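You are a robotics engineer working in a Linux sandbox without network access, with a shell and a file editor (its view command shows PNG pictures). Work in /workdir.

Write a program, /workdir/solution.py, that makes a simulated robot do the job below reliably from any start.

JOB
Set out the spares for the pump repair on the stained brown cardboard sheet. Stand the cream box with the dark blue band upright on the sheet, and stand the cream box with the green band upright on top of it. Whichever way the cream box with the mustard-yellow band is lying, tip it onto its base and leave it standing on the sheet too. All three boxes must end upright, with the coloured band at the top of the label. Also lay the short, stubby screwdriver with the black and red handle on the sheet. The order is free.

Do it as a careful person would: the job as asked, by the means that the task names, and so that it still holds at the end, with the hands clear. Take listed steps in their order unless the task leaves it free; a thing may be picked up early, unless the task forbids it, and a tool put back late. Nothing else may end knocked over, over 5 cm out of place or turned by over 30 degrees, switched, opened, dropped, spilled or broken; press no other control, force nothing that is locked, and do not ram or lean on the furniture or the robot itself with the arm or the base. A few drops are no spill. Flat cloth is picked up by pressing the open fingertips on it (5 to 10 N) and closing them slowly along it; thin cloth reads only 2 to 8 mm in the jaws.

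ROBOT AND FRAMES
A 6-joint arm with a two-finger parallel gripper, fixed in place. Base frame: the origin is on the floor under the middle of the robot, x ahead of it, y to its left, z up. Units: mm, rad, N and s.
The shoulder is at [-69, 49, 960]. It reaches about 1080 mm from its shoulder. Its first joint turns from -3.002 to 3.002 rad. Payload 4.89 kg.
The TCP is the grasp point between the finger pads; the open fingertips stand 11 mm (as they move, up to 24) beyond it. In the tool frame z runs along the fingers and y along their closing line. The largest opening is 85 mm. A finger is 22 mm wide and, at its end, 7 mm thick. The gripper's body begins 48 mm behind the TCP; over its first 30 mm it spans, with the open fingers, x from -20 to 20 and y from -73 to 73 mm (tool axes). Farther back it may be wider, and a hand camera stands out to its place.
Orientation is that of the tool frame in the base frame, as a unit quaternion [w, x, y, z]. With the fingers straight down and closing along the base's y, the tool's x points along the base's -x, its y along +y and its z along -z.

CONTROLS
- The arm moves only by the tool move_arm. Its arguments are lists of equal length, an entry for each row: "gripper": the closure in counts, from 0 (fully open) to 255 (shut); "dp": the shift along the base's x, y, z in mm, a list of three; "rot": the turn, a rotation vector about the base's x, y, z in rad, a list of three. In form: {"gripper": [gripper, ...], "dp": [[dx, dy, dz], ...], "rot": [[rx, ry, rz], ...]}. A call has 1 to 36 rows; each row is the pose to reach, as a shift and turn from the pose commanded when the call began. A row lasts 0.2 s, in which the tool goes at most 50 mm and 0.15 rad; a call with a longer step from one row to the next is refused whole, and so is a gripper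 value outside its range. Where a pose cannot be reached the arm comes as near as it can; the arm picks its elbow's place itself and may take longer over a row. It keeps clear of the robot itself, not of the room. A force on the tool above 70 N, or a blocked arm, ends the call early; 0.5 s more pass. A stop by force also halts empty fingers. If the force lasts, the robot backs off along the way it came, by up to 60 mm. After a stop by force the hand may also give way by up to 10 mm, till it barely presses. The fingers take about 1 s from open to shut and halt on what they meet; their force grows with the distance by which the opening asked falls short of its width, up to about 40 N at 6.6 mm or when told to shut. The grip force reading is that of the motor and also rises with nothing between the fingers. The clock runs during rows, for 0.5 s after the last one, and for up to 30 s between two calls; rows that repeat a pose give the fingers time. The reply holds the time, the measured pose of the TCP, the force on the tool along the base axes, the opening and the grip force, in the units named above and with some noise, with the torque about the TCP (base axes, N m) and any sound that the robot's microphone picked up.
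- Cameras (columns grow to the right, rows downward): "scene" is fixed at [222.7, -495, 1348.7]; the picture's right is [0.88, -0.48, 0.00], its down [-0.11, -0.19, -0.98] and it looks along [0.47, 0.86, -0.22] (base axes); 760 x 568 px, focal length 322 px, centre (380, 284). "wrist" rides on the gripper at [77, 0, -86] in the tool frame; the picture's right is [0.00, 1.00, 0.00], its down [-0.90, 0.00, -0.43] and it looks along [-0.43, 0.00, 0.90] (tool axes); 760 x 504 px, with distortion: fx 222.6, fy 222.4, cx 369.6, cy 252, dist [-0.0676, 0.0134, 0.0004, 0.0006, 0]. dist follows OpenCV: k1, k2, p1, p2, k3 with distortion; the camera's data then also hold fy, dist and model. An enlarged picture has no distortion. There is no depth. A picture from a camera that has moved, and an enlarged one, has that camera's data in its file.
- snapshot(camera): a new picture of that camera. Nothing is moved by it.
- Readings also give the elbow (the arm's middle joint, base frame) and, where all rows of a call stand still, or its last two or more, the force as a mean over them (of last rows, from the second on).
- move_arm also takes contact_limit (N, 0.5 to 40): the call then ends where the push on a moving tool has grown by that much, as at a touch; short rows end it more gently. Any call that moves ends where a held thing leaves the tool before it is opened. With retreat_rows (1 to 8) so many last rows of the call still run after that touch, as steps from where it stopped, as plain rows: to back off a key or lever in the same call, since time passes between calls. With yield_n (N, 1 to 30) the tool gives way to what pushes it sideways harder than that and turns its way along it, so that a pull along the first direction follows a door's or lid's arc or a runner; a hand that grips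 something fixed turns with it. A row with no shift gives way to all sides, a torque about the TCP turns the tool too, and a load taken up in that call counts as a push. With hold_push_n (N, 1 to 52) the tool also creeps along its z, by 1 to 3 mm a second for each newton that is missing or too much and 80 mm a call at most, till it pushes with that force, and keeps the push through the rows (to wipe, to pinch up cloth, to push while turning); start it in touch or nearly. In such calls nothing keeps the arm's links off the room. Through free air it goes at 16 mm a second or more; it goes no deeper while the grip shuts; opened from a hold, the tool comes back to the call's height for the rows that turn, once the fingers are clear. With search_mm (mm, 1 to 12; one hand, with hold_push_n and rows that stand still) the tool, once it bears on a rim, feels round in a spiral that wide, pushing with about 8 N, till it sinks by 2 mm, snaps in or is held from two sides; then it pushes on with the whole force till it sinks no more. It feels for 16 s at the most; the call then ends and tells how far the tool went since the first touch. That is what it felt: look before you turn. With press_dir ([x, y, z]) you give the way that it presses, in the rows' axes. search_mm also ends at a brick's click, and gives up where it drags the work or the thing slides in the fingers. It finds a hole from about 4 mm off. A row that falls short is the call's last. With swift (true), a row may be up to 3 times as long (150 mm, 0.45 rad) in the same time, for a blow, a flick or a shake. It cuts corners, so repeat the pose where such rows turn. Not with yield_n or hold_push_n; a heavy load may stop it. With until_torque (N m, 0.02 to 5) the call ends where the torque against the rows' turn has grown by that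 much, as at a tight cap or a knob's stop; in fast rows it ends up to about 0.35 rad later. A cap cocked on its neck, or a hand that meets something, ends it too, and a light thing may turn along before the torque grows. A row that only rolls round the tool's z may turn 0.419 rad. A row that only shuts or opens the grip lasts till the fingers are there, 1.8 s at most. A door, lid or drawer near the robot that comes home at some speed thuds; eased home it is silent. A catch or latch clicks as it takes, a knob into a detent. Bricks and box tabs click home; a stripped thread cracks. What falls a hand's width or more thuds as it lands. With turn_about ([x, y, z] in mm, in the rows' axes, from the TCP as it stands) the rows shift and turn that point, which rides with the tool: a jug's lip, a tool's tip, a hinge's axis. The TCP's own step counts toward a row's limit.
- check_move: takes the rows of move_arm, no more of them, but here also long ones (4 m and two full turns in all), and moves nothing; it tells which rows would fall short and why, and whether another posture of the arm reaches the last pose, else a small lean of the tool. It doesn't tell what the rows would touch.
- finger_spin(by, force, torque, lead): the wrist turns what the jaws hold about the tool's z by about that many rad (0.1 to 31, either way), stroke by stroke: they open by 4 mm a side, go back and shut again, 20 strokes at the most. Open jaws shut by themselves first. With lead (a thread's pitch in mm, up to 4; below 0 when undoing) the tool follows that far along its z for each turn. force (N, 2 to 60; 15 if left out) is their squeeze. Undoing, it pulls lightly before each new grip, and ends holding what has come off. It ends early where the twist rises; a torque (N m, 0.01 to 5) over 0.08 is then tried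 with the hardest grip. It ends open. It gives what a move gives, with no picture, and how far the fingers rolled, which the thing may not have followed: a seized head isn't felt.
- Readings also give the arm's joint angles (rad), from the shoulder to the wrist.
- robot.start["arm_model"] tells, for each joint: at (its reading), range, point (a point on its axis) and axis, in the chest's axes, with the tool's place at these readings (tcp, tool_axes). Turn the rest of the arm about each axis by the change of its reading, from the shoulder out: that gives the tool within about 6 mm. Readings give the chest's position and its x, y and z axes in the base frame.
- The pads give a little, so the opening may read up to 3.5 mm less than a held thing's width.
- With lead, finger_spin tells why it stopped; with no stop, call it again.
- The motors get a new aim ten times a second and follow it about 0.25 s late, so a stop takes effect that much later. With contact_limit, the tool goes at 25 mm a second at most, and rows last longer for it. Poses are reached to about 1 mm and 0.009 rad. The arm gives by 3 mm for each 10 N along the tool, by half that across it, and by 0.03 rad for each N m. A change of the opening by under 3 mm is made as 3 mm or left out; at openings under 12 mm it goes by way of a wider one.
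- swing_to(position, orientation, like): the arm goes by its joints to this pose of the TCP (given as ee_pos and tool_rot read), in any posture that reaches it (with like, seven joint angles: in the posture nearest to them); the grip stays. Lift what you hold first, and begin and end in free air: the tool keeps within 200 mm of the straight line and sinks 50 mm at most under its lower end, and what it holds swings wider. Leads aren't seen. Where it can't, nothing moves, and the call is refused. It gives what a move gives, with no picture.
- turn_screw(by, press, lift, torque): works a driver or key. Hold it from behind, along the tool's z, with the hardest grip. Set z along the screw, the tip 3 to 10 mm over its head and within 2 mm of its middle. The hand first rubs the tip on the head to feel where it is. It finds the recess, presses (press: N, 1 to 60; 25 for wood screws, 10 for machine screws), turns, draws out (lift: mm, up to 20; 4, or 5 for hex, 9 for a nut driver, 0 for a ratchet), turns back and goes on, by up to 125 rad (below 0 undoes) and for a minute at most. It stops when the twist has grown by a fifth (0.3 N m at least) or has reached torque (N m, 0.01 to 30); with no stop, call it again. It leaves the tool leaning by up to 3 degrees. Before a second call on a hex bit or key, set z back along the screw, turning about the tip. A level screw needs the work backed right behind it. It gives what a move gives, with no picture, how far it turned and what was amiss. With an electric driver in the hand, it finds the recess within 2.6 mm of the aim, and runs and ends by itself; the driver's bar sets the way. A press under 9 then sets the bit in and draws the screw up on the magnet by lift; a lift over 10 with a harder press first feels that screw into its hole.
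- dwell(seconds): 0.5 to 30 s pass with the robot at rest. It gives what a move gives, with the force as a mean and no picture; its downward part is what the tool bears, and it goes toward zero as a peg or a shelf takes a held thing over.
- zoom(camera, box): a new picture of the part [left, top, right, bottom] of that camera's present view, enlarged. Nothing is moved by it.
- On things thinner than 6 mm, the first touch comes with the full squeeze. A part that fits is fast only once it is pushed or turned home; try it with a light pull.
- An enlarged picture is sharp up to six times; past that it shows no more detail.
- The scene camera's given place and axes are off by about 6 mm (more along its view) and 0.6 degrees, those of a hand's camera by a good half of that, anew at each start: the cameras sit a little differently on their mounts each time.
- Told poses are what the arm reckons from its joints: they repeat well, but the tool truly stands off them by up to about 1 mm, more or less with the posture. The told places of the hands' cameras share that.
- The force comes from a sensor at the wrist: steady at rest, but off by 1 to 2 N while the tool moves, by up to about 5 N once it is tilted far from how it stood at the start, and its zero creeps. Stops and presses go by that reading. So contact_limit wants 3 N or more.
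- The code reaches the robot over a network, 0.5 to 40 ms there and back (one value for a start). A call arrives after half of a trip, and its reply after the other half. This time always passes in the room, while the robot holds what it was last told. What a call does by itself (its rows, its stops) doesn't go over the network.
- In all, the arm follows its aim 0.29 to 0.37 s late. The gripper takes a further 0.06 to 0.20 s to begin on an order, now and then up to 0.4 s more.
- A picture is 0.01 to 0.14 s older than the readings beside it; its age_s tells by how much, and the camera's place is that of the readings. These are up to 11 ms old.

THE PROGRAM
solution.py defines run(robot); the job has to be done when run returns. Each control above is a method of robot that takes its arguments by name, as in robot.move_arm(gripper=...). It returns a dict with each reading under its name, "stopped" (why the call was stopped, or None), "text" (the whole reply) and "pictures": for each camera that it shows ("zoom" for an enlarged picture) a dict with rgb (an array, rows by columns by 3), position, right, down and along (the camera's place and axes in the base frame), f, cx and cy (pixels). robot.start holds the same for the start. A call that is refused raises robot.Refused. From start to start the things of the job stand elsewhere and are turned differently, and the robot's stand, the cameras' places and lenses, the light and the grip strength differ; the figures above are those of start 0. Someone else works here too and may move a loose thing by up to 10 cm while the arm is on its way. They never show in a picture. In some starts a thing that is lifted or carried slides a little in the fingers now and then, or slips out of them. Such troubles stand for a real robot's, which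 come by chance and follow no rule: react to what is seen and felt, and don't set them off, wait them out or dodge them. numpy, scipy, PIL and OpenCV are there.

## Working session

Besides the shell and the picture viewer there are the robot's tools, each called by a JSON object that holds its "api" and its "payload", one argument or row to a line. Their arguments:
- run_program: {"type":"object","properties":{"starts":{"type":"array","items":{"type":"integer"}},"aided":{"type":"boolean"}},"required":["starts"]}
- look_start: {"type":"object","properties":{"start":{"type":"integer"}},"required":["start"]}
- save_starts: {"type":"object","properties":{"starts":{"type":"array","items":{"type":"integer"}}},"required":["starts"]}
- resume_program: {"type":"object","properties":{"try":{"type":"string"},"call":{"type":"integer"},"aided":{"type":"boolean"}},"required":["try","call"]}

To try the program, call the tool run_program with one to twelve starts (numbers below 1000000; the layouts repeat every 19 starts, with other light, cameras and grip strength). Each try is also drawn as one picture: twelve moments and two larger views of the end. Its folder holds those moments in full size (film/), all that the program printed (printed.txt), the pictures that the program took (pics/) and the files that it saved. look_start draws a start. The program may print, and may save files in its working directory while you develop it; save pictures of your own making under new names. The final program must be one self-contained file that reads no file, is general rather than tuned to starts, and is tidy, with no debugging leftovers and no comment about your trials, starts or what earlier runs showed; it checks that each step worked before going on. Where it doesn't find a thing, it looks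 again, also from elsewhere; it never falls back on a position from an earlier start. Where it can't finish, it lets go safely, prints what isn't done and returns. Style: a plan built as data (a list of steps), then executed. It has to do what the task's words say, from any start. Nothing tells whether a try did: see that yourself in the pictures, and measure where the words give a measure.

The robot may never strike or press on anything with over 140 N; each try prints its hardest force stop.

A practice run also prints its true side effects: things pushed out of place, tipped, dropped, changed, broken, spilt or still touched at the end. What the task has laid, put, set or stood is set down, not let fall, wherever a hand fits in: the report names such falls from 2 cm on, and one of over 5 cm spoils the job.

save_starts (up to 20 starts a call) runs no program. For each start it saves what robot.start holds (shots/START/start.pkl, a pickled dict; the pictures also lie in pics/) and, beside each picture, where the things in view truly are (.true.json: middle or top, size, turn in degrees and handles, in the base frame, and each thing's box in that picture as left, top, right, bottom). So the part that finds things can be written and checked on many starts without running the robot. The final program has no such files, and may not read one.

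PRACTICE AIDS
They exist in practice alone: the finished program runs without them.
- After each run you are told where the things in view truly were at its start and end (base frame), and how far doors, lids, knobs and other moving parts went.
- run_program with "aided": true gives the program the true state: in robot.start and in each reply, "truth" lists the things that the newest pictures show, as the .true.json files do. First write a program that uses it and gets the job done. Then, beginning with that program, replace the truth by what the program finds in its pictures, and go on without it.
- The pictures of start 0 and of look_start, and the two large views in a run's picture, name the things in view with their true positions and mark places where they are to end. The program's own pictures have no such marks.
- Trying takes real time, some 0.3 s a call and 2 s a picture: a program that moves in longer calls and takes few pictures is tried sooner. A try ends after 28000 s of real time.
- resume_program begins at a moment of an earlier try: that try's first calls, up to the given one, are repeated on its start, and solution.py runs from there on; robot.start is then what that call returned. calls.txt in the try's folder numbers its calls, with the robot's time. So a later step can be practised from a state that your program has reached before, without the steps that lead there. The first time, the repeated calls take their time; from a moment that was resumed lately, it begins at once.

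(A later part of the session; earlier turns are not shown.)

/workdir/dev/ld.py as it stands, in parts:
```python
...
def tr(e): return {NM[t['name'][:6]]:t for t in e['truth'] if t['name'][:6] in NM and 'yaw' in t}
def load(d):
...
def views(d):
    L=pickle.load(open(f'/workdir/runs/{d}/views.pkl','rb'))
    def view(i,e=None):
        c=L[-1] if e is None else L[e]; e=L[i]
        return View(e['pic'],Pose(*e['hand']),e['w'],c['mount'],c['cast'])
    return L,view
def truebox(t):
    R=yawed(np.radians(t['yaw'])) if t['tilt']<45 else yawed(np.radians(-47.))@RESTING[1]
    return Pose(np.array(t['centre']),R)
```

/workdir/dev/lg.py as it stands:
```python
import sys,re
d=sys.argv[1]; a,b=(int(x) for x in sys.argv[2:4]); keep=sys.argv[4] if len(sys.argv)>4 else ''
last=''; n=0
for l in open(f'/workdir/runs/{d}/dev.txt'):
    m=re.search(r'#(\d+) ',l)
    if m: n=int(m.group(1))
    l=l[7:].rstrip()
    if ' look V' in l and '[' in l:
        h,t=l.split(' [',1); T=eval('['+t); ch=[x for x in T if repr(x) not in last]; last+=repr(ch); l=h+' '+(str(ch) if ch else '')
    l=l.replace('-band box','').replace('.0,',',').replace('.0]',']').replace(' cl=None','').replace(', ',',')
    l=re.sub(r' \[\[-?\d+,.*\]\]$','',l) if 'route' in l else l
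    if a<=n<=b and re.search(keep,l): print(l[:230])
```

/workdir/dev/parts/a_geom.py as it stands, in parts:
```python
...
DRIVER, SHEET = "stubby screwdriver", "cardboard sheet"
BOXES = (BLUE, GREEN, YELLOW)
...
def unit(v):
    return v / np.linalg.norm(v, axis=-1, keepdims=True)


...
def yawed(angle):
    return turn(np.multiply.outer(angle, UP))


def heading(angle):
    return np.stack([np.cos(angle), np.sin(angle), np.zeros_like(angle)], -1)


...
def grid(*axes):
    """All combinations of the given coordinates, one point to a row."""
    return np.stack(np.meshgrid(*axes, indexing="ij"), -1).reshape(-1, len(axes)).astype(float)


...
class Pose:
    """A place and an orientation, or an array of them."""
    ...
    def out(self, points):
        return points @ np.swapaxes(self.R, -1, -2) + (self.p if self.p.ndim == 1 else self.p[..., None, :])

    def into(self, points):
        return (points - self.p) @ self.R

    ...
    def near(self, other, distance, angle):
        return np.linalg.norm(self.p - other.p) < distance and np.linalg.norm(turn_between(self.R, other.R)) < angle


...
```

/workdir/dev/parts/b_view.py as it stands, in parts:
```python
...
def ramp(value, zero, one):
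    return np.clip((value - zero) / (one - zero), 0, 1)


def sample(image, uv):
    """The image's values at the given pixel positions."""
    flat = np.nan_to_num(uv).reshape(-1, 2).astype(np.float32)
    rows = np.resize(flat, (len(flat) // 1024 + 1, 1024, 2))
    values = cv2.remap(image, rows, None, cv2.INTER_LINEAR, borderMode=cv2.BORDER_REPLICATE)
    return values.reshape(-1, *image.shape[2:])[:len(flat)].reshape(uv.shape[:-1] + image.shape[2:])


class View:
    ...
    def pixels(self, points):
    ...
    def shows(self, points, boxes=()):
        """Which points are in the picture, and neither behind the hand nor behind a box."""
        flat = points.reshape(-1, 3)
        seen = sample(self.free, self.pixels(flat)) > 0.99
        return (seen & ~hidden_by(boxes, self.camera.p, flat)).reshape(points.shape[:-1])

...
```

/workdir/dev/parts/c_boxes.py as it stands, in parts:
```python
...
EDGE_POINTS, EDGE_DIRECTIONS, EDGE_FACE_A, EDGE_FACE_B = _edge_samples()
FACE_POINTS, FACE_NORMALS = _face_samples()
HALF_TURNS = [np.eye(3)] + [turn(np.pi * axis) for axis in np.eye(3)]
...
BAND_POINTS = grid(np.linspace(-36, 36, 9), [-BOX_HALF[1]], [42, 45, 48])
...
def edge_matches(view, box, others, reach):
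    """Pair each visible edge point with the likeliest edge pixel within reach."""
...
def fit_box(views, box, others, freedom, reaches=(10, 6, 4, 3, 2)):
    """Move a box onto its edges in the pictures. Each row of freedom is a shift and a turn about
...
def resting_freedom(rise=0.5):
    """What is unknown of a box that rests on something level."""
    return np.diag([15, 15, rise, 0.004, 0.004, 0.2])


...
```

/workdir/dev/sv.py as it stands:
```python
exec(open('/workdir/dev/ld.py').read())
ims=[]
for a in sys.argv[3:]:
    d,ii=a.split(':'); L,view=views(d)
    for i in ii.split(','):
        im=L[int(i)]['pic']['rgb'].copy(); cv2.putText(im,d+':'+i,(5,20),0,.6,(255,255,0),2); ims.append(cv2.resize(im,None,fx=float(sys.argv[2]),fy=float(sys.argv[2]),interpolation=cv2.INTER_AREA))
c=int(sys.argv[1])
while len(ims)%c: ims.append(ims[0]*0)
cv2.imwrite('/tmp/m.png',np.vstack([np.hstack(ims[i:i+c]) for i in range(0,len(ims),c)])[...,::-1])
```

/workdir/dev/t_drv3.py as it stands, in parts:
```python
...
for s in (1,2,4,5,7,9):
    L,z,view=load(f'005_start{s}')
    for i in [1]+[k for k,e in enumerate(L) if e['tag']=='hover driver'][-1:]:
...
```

View /tmp/m.png

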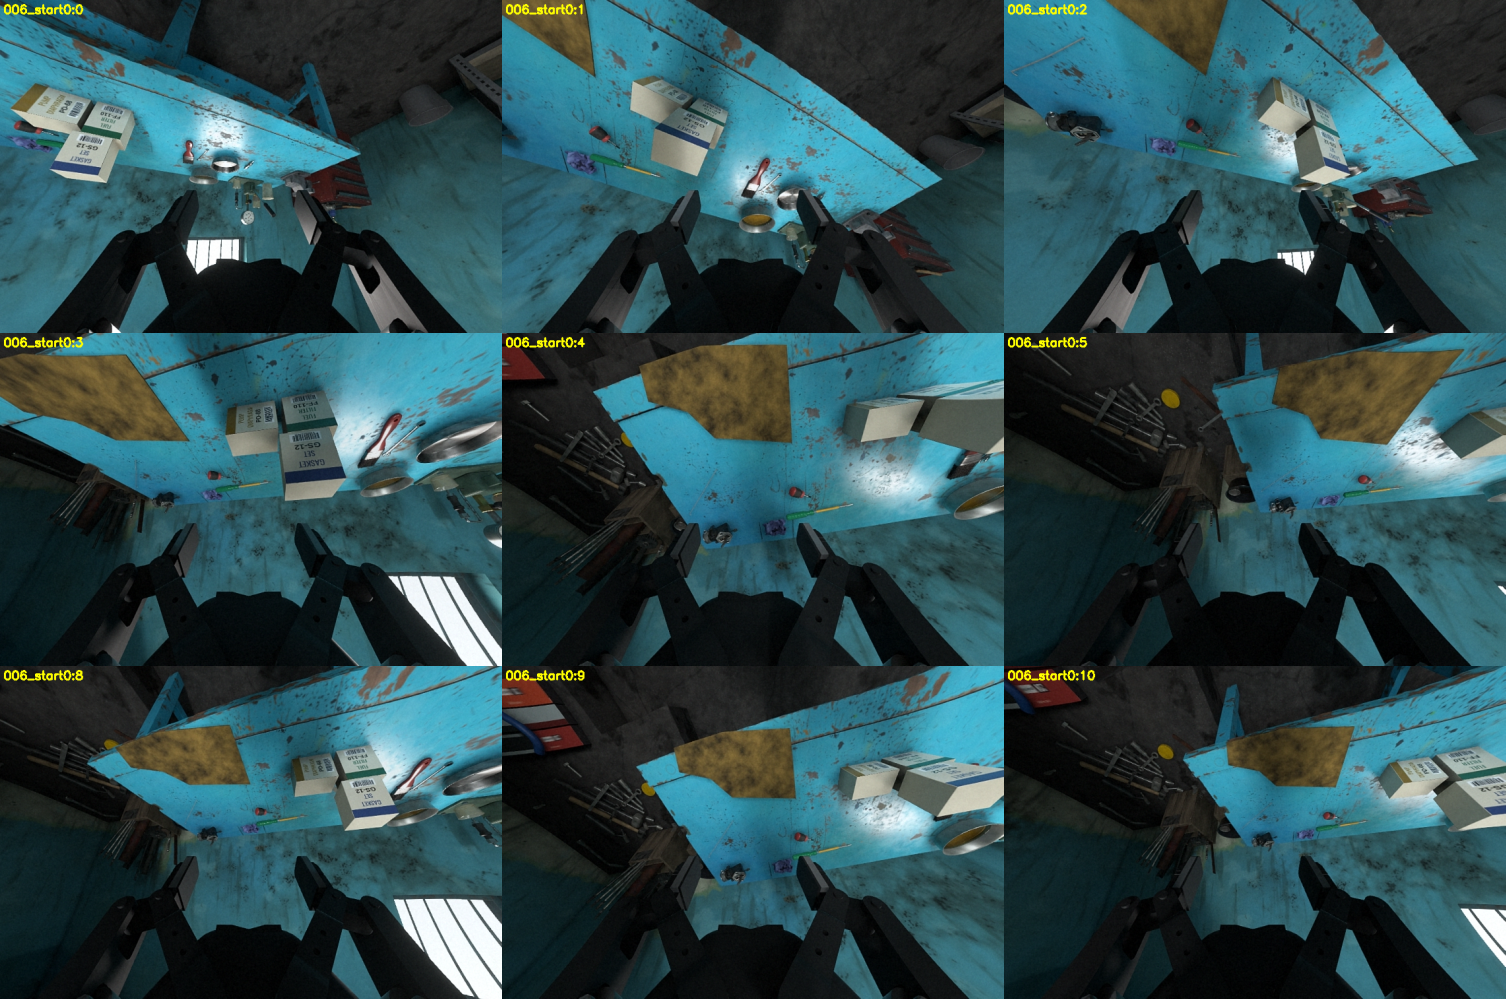

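```bash
cd /workdir && python dev/lg.py 006_start0 134 500 'locate|held|stopped|> (adv|free)|choose|look V.*\[' | cut -c1-200 | head -90; cat runs/006_start0/printed.txt | tail -15
```

```text
   #137 look V53 [('pump d',[588,363,820],-60,1)]
> advance [green,blue]
 = choose_grip [([-0,0,22] x[1,0,0] z[0,0,-1]),([660.6,251.1,930.6] x[0.5,-0.86,0] z[-0,0,1])]
 = locate green [-0.1,-0.1,-0] -0.006 score 0.96
 = locate green [1.7,1.3,-0] 0.002 score 0.79
   #149 look V58 [('fuel f',[403,729,849],-45,0)]
 = held [-1.3,-0.4,29.7] was [0,0,22] turned [-0.002,0.008,-0] score 0.99 box at [401.5,730.9,845.6]
   #151 look V59 [('fuel f',[691,375,961],-60,0)]
 = held [-1.3,-0.2,33.8] was [-1.3,-0.4,29.7] turned [0,0.002,-0] score 0.96 box at [689.5,377,958.4]
 = locate blue [-1.3,-0.1,0] -0.003 score 1.00
   #153 look V60 [('fuel f',[660,248,972],-60,0)]
 = held [-1.6,0,34.1] was [-1.3,-0.2,33.8] turned [0.001,-0.008,-0] score 0.99 box at [659,250.6,968.4]
 = locate blue [-0.2,0.5,0] 0.005 score 0.00
   #154 look V61 [('fuel f',[660,249,972],-60,0)]
 = held [-1.6,0.1,34.1] was [-1.6,0,34.1] turned [0,-0,-0] score 0.99 box at [659,250.6,968.4]
   #156 look V62 [('fuel f',[509,651,859],-45,1)]
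 = held [-1.4,-0.2,34.8] was [-1.6,0.1,34.1] turned [-0,0,-0.001] score 0.69 box at [507,653.1,855.5]
   #158 look V63 [('fuel f',[405,727,858],-45,0)]
 = held [-2,-0.3,34.9] was [-1.4,-0.2,34.8] turned [-0.001,0.002,-0] score 0.98 box at [402.6,729.3,853.6]
   #160 t=328.4 rows=15 cl=4 p=[404,728,845.7] F=[-1,-0.3,0.3] w=68.3/18.3 q7=-1.395 ['stopped in row 15: the force on the tool changed by as much as was ask']
   #161 look V64 [('fuel f',[405,727,815],-45,0)]
 = held [-1.5,-0.4,34.9] was [-2,-0.3,34.9] turned [-0,0.005,0] score 0.97 box at [403.1,729.4,810.8]
> free_hand []
> advance [green,blue]
 = choose_grip [([-0,0,22] x[1,0,0] z[0,0,-1]),([660.5,250.8,930.6] x[0.5,-0.86,0] z[-0,0,1])]
 = locate green [-1.1,0,-0] -0.002 score 0.97
 = locate green [1.7,1.2,-0] 0.004 score 0.84
   #178 look V70 [('fuel f',[405,727,850],-45,0)]
 = held [-1.5,-0.1,29] was [0,0,22] turned [0,0.009,-0] score 0.99 box at [402.7,728.6,846.8]
   #180 look V71 [('fuel f',[695,373,963],-60,0)]
 = held [-1.3,0.1,29.1] was [-1.5,-0.1,29] turned [-0,0.006,-0.001] score 0.83 box at [694.1,375.4,960.2]
 = locate blue [-1.3,-0.1,0] -0.003 score 1.00
   #182 look V72 [('fuel f',[660,249,972],-60,1)]
 = held [-1,0.3,29.5] was [-1.3,0.1,29.1] turned [0,-0.007,0] score 0.99 box at [658.9,250.5,968.5]
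 = locate blue [-0,0.4,0] 0.005 score 0.00
 = held [-1.1,0.3,29.6] was [-1,0.3,29.5] turned [0,0,0] score 0.99 box at [658.9,250.5,968.5]
   #185 look V74 [('fuel f',[510,650,856],-45,0)]
 = held [-1.7,-0.2,32.1] was [-1.1,0.3,29.6] turned [-0.002,-0.004,-0.001] score 0.79 box at [508.4,652.6,852.6]
   #187 look V75 [('fuel f',[406,726,857],-45,0)]
 = held [-1.2,-0.2,32.5] was [-1.7,-0.2,32.1] turned [-0,0.007,0] score 0.97 box at [404.8,727.6,853.3]
   #189 t=386.2 rows=15 cl=4 p=[406.1,726.5,843.4] F=[-0.5,0,0.7] w=68.3/17.5 q7=-1.393 ['stopped in row 15: the force on the tool changed by as much as was ask']
   #190 look V76 [('fuel f',[407,726,815],-45,0)]
 = held [-1.5,-0.2,33.3] was [-1.2,-0.2,32.5] turned [0.001,0.002,0] score 0.93 box at [405.1,727.9,810.1]
> free_hand []
> advance [green,blue]
 = choose_grip [([-0,0,22] x[1,0,0] z[0,0,-1]),([660.4,250.8,930.6] x[0.5,-0.86,0] z[-0,0,1])]
 = locate green [-0.5,-0,-0] -0.003 score 0.98
 = locate green [1.6,1,-0] 0.003 score 0.86
   #207 look V82 [('fuel f',[407,725,849],-46,0)]
 = held [-1.6,-0.2,29.5] was [0,0,22] turned [-0.001,0.006,0.001] score 0.98 box at [405.3,727.5,845.8]
   #209 look V83 [('fuel f',[700,372,971],-60,1)]
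 = held [-1.2,-0.1,29.6] was [-1.6,-0.2,29.5] turned [-0.001,0.008,0] score 0.82 box at [699,373.8,967.5]
 = locate blue [-1.2,0.1,0] -0.003 score 0.99
   #211 look V84 [('fuel f',[660,248,972],-60,1)]
 = held [-1.1,0.2,29.4] was [-1.2,-0.1,29.6] turned [-0.002,-0.008,0.001] score 0.97 box at [659.2,249.7,969]
 = locate blue [-0,0.2,-0] 0.001 score 0.00
 = held [-1.2,0.3,29.4] was [-1.1,0.2,29.4] turned [-0.002,-0.001,0.001] score 0.97 box at [659.1,249.8,969]
   #213 t=435.1 rows=23 p=[506.3,644,886.8] F=[0.6,-1.1,1.5] w=65.6/1.6 q7=-1.548 ['stopped in row 23: the held thing left the tool; the commanded pose is']
> free_hand []
   #217 look V86 [('fuel f',[545,616,815],-44,0)]
> advance [green,blue]
 = choose_grip [([-0,0,22] x[1,0,0] z[0,0,-1]),([660.7,250.7,930.6] x[0.5,-0.86,0] z[-0,0,1])]
 = locate green [-0.7,1.4,-0] -0.006 score 0.95
 = locate green [1.4,0.6,-0] 0.002 score 0.04
> free_hand []
> advance [green,blue]
 = choose_grip [([-0,0,22] x[1,0,0] z[0,0,-1]),([660.7,250.8,930.6] x[0.5,-0.86,0] z[-0,0,1])]
 = locate green [-1,0.7,-0] -0.001 score 0.95
 = locate green [1.5,0.7,-0] -0.000 score 0.00
> free_hand []
> advance [green,blue]
 = choose_grip [([-0,0,22] x[1,0,0] z[0,0,-1]),([660.2,250.4,930.6] x[0.5,-0.86,0] z[-0,0,1])]
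 = locate green [-0.4,2.1,-0] -0.005 score 0.95
 = locate green [1.5,0.6,-0] 0.005 score 0.02
> free_hand []
Looking again: the arm stopped short: stopped in row 6: the held thing left the tool; the commanded pose is now the measured one.
Looking again: the arm stopped short: stopped in row 10: the held thing left the tool; the commanded pose is now the measured one.
Looking again: the blue-band box is no longer where it was.
Looking again: the blue-band box is no longer where it was.
Looking again: the blue-band box is no longer where it was.
Looking again: the arm stopped short: stopped in row 23: the held thing left the tool; the commanded pose is now the measured one.
Looking again: the green-band box is no longer where it was.
Looking again: the green-band box is no longer where it was.
Looking again: the green-band box is no longer where it was.
Not done: the green-band box is not set out on the blue-band box.
```

```bash
cd /workdir && grep -n "look V\(8[6-9]\|9[0-9]\)" runs/006_start0/dev.txt | cut -c1-40 | head -20; python dev/sv.py 3 0.66 006_start0:34,39,57,60,59,90,48,28,13
```

```text
460:  89.5    #217 look V86 [('gasket', 
463:  90.1    #219 look V87 [('gasket', 
466:  90.8    #221 look V88 [('gasket', 
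476:  92.5    #223 look V89 [('gasket', 
480:  92.5    #226 look V90 [('gasket', 
488:  93.3    #229 look V91 [('gasket', 
491:  93.9    #231 look V92 [('gasket', 
494:  94.6    #233 look V93 [('gasket', 
504:  96.2    #235 look V94 [('gasket', 
508:  96.3    #238 look V95 [('gasket', 
516:  97.0    #241 look V96 [('gasket', 
519:  97.6    #243 look V97 [('gasket', 
522:  98.3    #245 look V98 [('gasket', 
532: 100.0    #247 look V99 [('gasket', 
```

View /tmp/m.png

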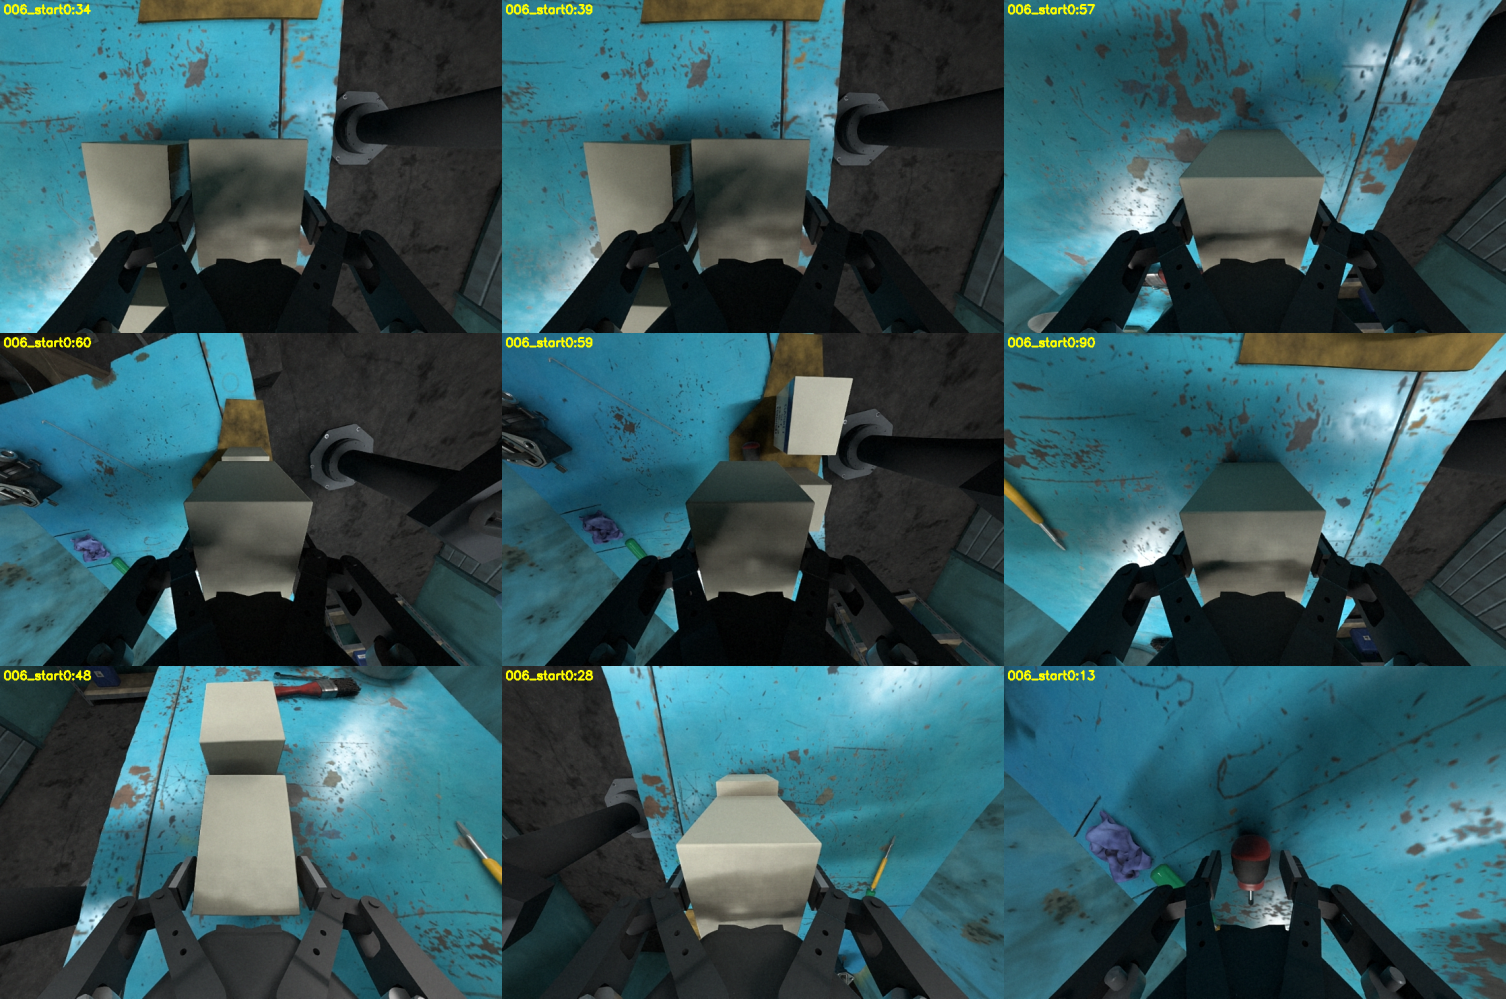

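```bash
cd /workdir && cat > dev/t_loc.py <<'EOF'
exec(open('/workdir/dev/ld.py').read())
import re
d=sys.argv[1]
L,view=views(d)
def ev(view,box,others):
    index, found, normal, strength = edge_matches(view, box, others, 3)
    miss = ((view.pixels(box.out(EDGE_POINTS[index])) - found) * normal).sum(1)
    allowed = 1.0 + view.focal[0] / np.linalg.norm(box.p - view.camera.p) * 0.7
    e=ramp(np.abs(miss), allowed + 1, allowed - 0.5) * ramp(strength, 0.1, 0.3)
    points = box.out(FACE_POINTS)
    facing = (unit(box.into(view.camera.p) - FACE_POINTS) * FACE_NORMALS).sum(1)
    seen = (facing > 0.25) & view.shows(points, others)
    ch=sample(view.chroma,view.pixels(points[seen]))
    grey=ramp(ch[:,0],-0.6,-0.45)*ramp(ch[:,1],0.45,0.33)
    return len(e), e.mean() if len(e) else 0, seen.sum(), grey.mean() if len(grey) else 1, ch
txt=open(f'/workdir/runs/{d}/dev.txt').read().split('\n'); cur=None; rng=np.random.default_rng(0)
for l in txt:
    m=re.search(r'look V(\d+)',l)
    if m: cur=int(m.group(1))
    m=re.search(r'= locate (\S+ box)',l)
    if m:
        n=m.group(1); e=L[cur]; v=view(cur); T={k:Pose(*p) for k,p in e['things'].items()}
        o=[p for k,p in T.items() if k not in (n,DRIVER)]+([v.hand@Pose(*e['load'][1:])] if e['load'] else [])
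        b=fit_box([v],T[n],o,resting_freedom()); r=ev(v,b,o)
        F=[];ok=0
        for k in range(25):
            a=rng.uniform(0,6.3); w=Pose(b.p+heading(np.array(a))*rng.uniform(15,100),yawed(rng.normal(0,.15))@b.R)
            f=fit_box([v],w,o,resting_freedom())
            if f.near(b,6,.08): ok+=1
            else:
                q=ev(v,f,o); F.append((round(q[1]*ramp(q[3],.3,.9),2),round(q[1],2),q[0],int(f.near(w,5,.06))))
        F.sort(reverse=True)
        print(cur,n[:5],'n%d e%.2f nf%d grey%.2f'%r[:4],np.round(np.percentile(r[4],[5,95],axis=0).T,2).tolist() if r[2] else '','conv',ok,[tuple(float(x) for x in f) for f in F[:3]])
EOF
python dev/t_loc.py 006_start0
```

```text
27 blue- n84 e1.00 nf25 grey1.00 [[0.0, 0.01], [0.1, 0.14]] conv 0 [(0.57, 0.57, 48.0, 0.0), (0.4, 0.42, 84.0, 0.0), (0.25, 0.36, 78.0, 0.0)]
28 blue- n50 e0.90 nf21 grey1.00 [[-0.04, 0.03], [0.1, 0.14]] conv 0 [(0.54, 0.61, 56.0, 0.0), (0.5, 0.5, 24.0, 0.0), (0.35, 0.4, 59.0, 1.0)]
33 blue- n48 e1.00 nf25 grey1.00 [[-0.01, 0.01], [0.12, 0.15]] conv 0 [(0.49, 0.55, 48.0, 0.0), (0.43, 0.51, 48.0, 1.0), (0.4, 0.4, 72.0, 1.0)]
34 blue- n19 e0.83 nf13 grey1.00 [[-0.22, -0.02], [0.09, 0.14]] conv 0 [(0.63, 0.63, 43.0, 1.0), (0.63, 0.63, 31.0, 1.0), (0.61, 0.61, 34.0, 1.0)]
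38 blue- n48 e1.00 nf25 grey1.00 [[-0.01, 0.01], [0.12, 0.15]] conv 0 [(0.54, 0.54, 60.0, 0.0), (0.4, 0.62, 48.0, 0.0), (0.4, 0.45, 48.0, 1.0)]
39 blue- n20 e0.84 nf13 grey1.00 [[-0.26, -0.01], [0.09, 0.13]] conv 0 [(0.81, 0.81, 16.0, 1.0), (0.68, 0.68, 57.0, 1.0), (0.65, 0.65, 52.0, 1.0)]
47 yello n84 e0.91 nf25 grey1.00 [[-0.01, 0.0], [0.1, 0.12]] conv 0 [(0.42, 0.42, 84.0, 1.0), (0.39, 0.39, 84.0, 0.0), (0.39, 0.39, 51.0, 1.0)]
48 yello n26 e0.75 nf23 grey1.00 [[-0.01, 0.0], [0.11, 0.13]] conv 0 [(0.48, 0.48, 32.0, 0.0), (0.39, 0.43, 32.0, 0.0), (0.37, 0.37, 32.0, 0.0)]
56 green n84 e0.96 nf25 grey1.00 [[0.0, 0.01], [0.1, 0.13]] conv 0 [(0.49, 0.58, 79.0, 0.0), (0.36, 0.4, 80.0, 1.0), (0.3, 0.4, 78.0, 0.0)]
57 green n50 e0.79 nf21 grey1.00 [[-0.27, -0.0], [0.03, 0.11]] conv 0 [(0.55, 0.55, 29.0, 0.0), (0.54, 0.54, 24.0, 1.0), (0.45, 0.47, 25.0, 1.0)]
59 blue- n84 e1.00 nf26 grey0.96 [[-0.01, 0.01], [0.09, 0.11]] conv 0 [(0.62, 0.64, 63.0, 0.0), (0.56, 0.58, 77.0, 1.0), (0.53, 0.53, 84.0, 0.0)]
60 blue- n50 e1.00 nf0 grey1.00  conv 0 [(0.87, 0.87, 22.0, 0.0), (0.71, 0.71, 22.0, 1.0), (0.65, 0.65, 20.0, 1.0)]
68 green n84 e0.97 nf25 grey1.00 [[-0.0, 0.01], [0.1, 0.13]] conv 0 [(0.39, 0.42, 84.0, 0.0), (0.36, 0.37, 84.0, 0.0), (0.35, 0.4, 53.0, 1.0)]
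69 green n50 e0.84 nf21 grey1.00 [[-0.27, -0.0], [0.03, 0.11]] conv 0 [(0.57, 0.57, 24.0, 0.0), (0.5, 0.5, 35.0, 1.0), (0.5, 0.5, 24.0, 0.0)]
71 blue- n84 e1.00 nf30 grey0.87 [[-0.65, 0.0], [-0.49, 0.11]] conv 0 [(0.46, 0.63, 84.0, 0.0), (0.42, 0.44, 64.0, 1.0), (0.41, 0.45, 69.0, 1.0)]
72 blue- n50 e0.98 nf0 grey1.00  conv 0 [(0.99, 0.99, 12.0, 0.0), (0.69, 0.69, 51.0, 0.0), (0.68, 0.68, 24.0, 1.0)]
80 green n84 e0.98 nf25 grey1.00 [[0.0, 0.02], [0.1, 0.13]] conv 0 [(0.46, 0.5, 84.0, 0.0), (0.43, 0.46, 79.0, 0.0), (0.39, 0.49, 79.0, 1.0)]
81 green n50 e0.86 nf21 grey1.00 [[-0.27, -0.0], [0.04, 0.11]] conv 0 [(0.54, 0.54, 24.0, 0.0), (0.51, 0.51, 57.0, 1.0), (0.48, 0.48, 55.0, 1.0)]
83 blue- n84 e0.99 nf30 grey0.89 [[-0.63, 0.01], [-0.46, 0.11]] conv 0 [(0.53, 0.62, 84.0, 0.0), (0.43, 0.52, 84.0, 1.0), (0.43, 0.43, 84.0, 1.0)]
84 blue- n50 e0.99 nf0 grey1.00  conv 0 [(0.77, 0.77, 22.0, 1.0), (0.73, 0.73, 51.0, 0.0), (0.67, 0.67, 46.0, 0.0)]
89 green n84 e0.95 nf25 grey1.00 [[-0.01, 0.02], [0.1, 0.14]] conv 0 [(0.42, 0.54, 48.0, 0.0), (0.37, 0.44, 48.0, 1.0), (0.32, 0.48, 48.0, 1.0)]
90 green n50 e0.84 nf21 grey0.82 [[-0.54, 0.0], [0.01, 0.11]] conv 0 [(0.54, 0.54, 26.0, 1.0), (0.37, 0.37, 41.0, 0.0), (0.27, 0.32, 31.0, 1.0)]
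94 green n84 e0.95 nf25 grey1.00 [[-0.01, 0.01], [0.1, 0.14]] conv 0 [(0.45, 0.45, 79.0, 0.0), (0.36, 0.41, 48.0, 1.0), (0.34, 0.35, 84.0, 1.0)]
95 green n50 e0.82 nf21 grey0.68 [[-0.6, -0.01], [0.01, 0.12]] conv 0 [(0.56, 0.56, 29.0, 1.0), (0.52, 0.52, 28.0, 0.0), (0.51, 0.51, 29.0, 1.0)]
99 green n84 e0.95 nf25 grey1.00 [[-0.01, 0.01], [0.11, 0.14]] conv 0 [(0.64, 0.64, 48.0, 1.0), (0.48, 0.49, 84.0, 0.0), (0.48, 0.48, 84.0, 1.0)]
100 green n50 e0.81 nf21 grey0.81 [[-0.54, -0.01], [0.02, 0.11]] conv 0 [(0.54, 0.54, 24.0, 0.0), (0.38, 0.38, 42.0, 0.0), (0.35, 0.35, 42.0, 0.0)]
```

```bash
cd /workdir && cat > dev/t_band.py <<'EOF'
exec(open('/workdir/dev/ld.py').read())
REF=grid(np.linspace(-36,36,7),[-35],np.linspace(-44,22,5))
rows=[]
def do(tag,v,T):
    B={n:truebox(T[n]) for n in BOXES if n in T}
    for n,b in B.items():
        o=[x for m,x in B.items() if m!=n]
        b=fit_box([v],b,o,resting_freedom()*0.2,(3,2))
        for k,h in enumerate(HALF_TURNS):
            p=Pose(b.p,b.R@h); pts=p.out(BAND_POINTS); ref=p.out(REF)
            face=unit(v.camera.p-pts.mean(0))@-p.R[:,1]
            w=np.linalg.norm(np.subtract(*v.pixels(p.out(grid([0],[-35],[38,55])))))
            s=v.shows(pts,o); r=v.shows(ref,o)
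            if face>0.15 and s.sum()>=12 and r.sum()>=5:
                c=np.median(sample(v.chroma,v.pixels(pts[s])),0); c0=np.median(sample(v.chroma,v.pixels(ref[r])),0)
                rows.append((tag,n[:4],k,face,w,*(c-c0),*c0))
for s in range(1,13):
    L,z,view=load(f'005_start{s}')
    T={}
    for i,e in enumerate(L):
        if e['cam']=='wrist' and e['tag'].startswith(('survey','final')): do(f'{s}:{i}',view(i),tr(e))
L,view=views('006_start0')
for i in list(range(12))+[30,31,32,44,45,46,53,54,55]: do(f'n:{i}',view(i),tr(L[i]))
for n in ('blue','gree','yell'):
    for k in range(4):
        R=[r for r in rows if r[1]==n and r[2]==k]
        for lo,hi in((0,3),(3,4.5),(4.5,99)):
            A=np.array([r[3:] for r in R if lo<=r[4]<hi])
            if len(A): print(n,k,(lo,hi),len(A),'rg',np.round(np.percentile(A[:,2],[0,10,50,90,100]),2),'gb',np.round(np.percentile(A[:,3],[0,10,50,90,100]),2),'ref',np.round(A[:,4].min(),2))
EOF
python dev/t_band.py
```

```text
blue 0 (3, 4.5) 12 rg [-0.13 -0.09 -0.06 -0.04 -0.04] gb [-0.37 -0.31 -0.23 -0.19 -0.17] ref 0.02
blue 0 (4.5, 99) 27 rg [-0.44 -0.35 -0.31 -0.26 -0.13] gb [-0.55 -0.53 -0.44 -0.27 -0.11] ref -0.2
blue 2 (0, 3) 12 rg [0.03 0.03 0.04 0.05 0.13] gb [0.04 0.05 0.06 0.08 0.4 ] ref 0.01
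blue 2 (4.5, 99) 28 rg [-0.1  -0.07 -0.04 -0.01  0.01] gb [-0.07 -0.05 -0.02 -0.01 -0.01] ref -0.2
blue 3 (4.5, 99) 1 rg [-0.49 -0.49 -0.49 -0.49 -0.49] gb [-0.19 -0.19 -0.19 -0.19 -0.19] ref -0.2
gree 0 (3, 4.5) 1 rg [-0.38 -0.38 -0.38 -0.38 -0.38] gb [0.08 0.08 0.08 0.08 0.08] ref -0.17
gree 0 (4.5, 99) 42 rg [-0.76 -0.71 -0.63 -0.4  -0.11] gb [-0.04 -0.02  0.07  0.2   0.21] ref -0.27
gree 2 (3, 4.5) 13 rg [-0.06 -0.03 -0.01 -0.    0.02] gb [-0.08 -0.08 -0.07 -0.06 -0.02] ref -0.18
gree 2 (4.5, 99) 29 rg [-0.08 -0.08 -0.02  0.03  0.06] gb [-0.07 -0.06 -0.05 -0.04 -0.02] ref -0.27
yell 0 (4.5, 99) 40 rg [-0.4   0.05  0.17  0.22  0.25] gb [-0.03  0.15  0.38  0.79  0.99] ref -0.28
yell 2 (3, 4.5) 11 rg [-0.01 -0.01  0.    0.01  0.01] gb [-0.04 -0.04 -0.03 -0.02 -0.  ] ref 0.03
yell 2 (4.5, 99) 29 rg [-0.74 -0.07 -0.06 -0.    0.22] gb [-0.14 -0.07 -0.07 -0.05  0.02] ref -0.38
```

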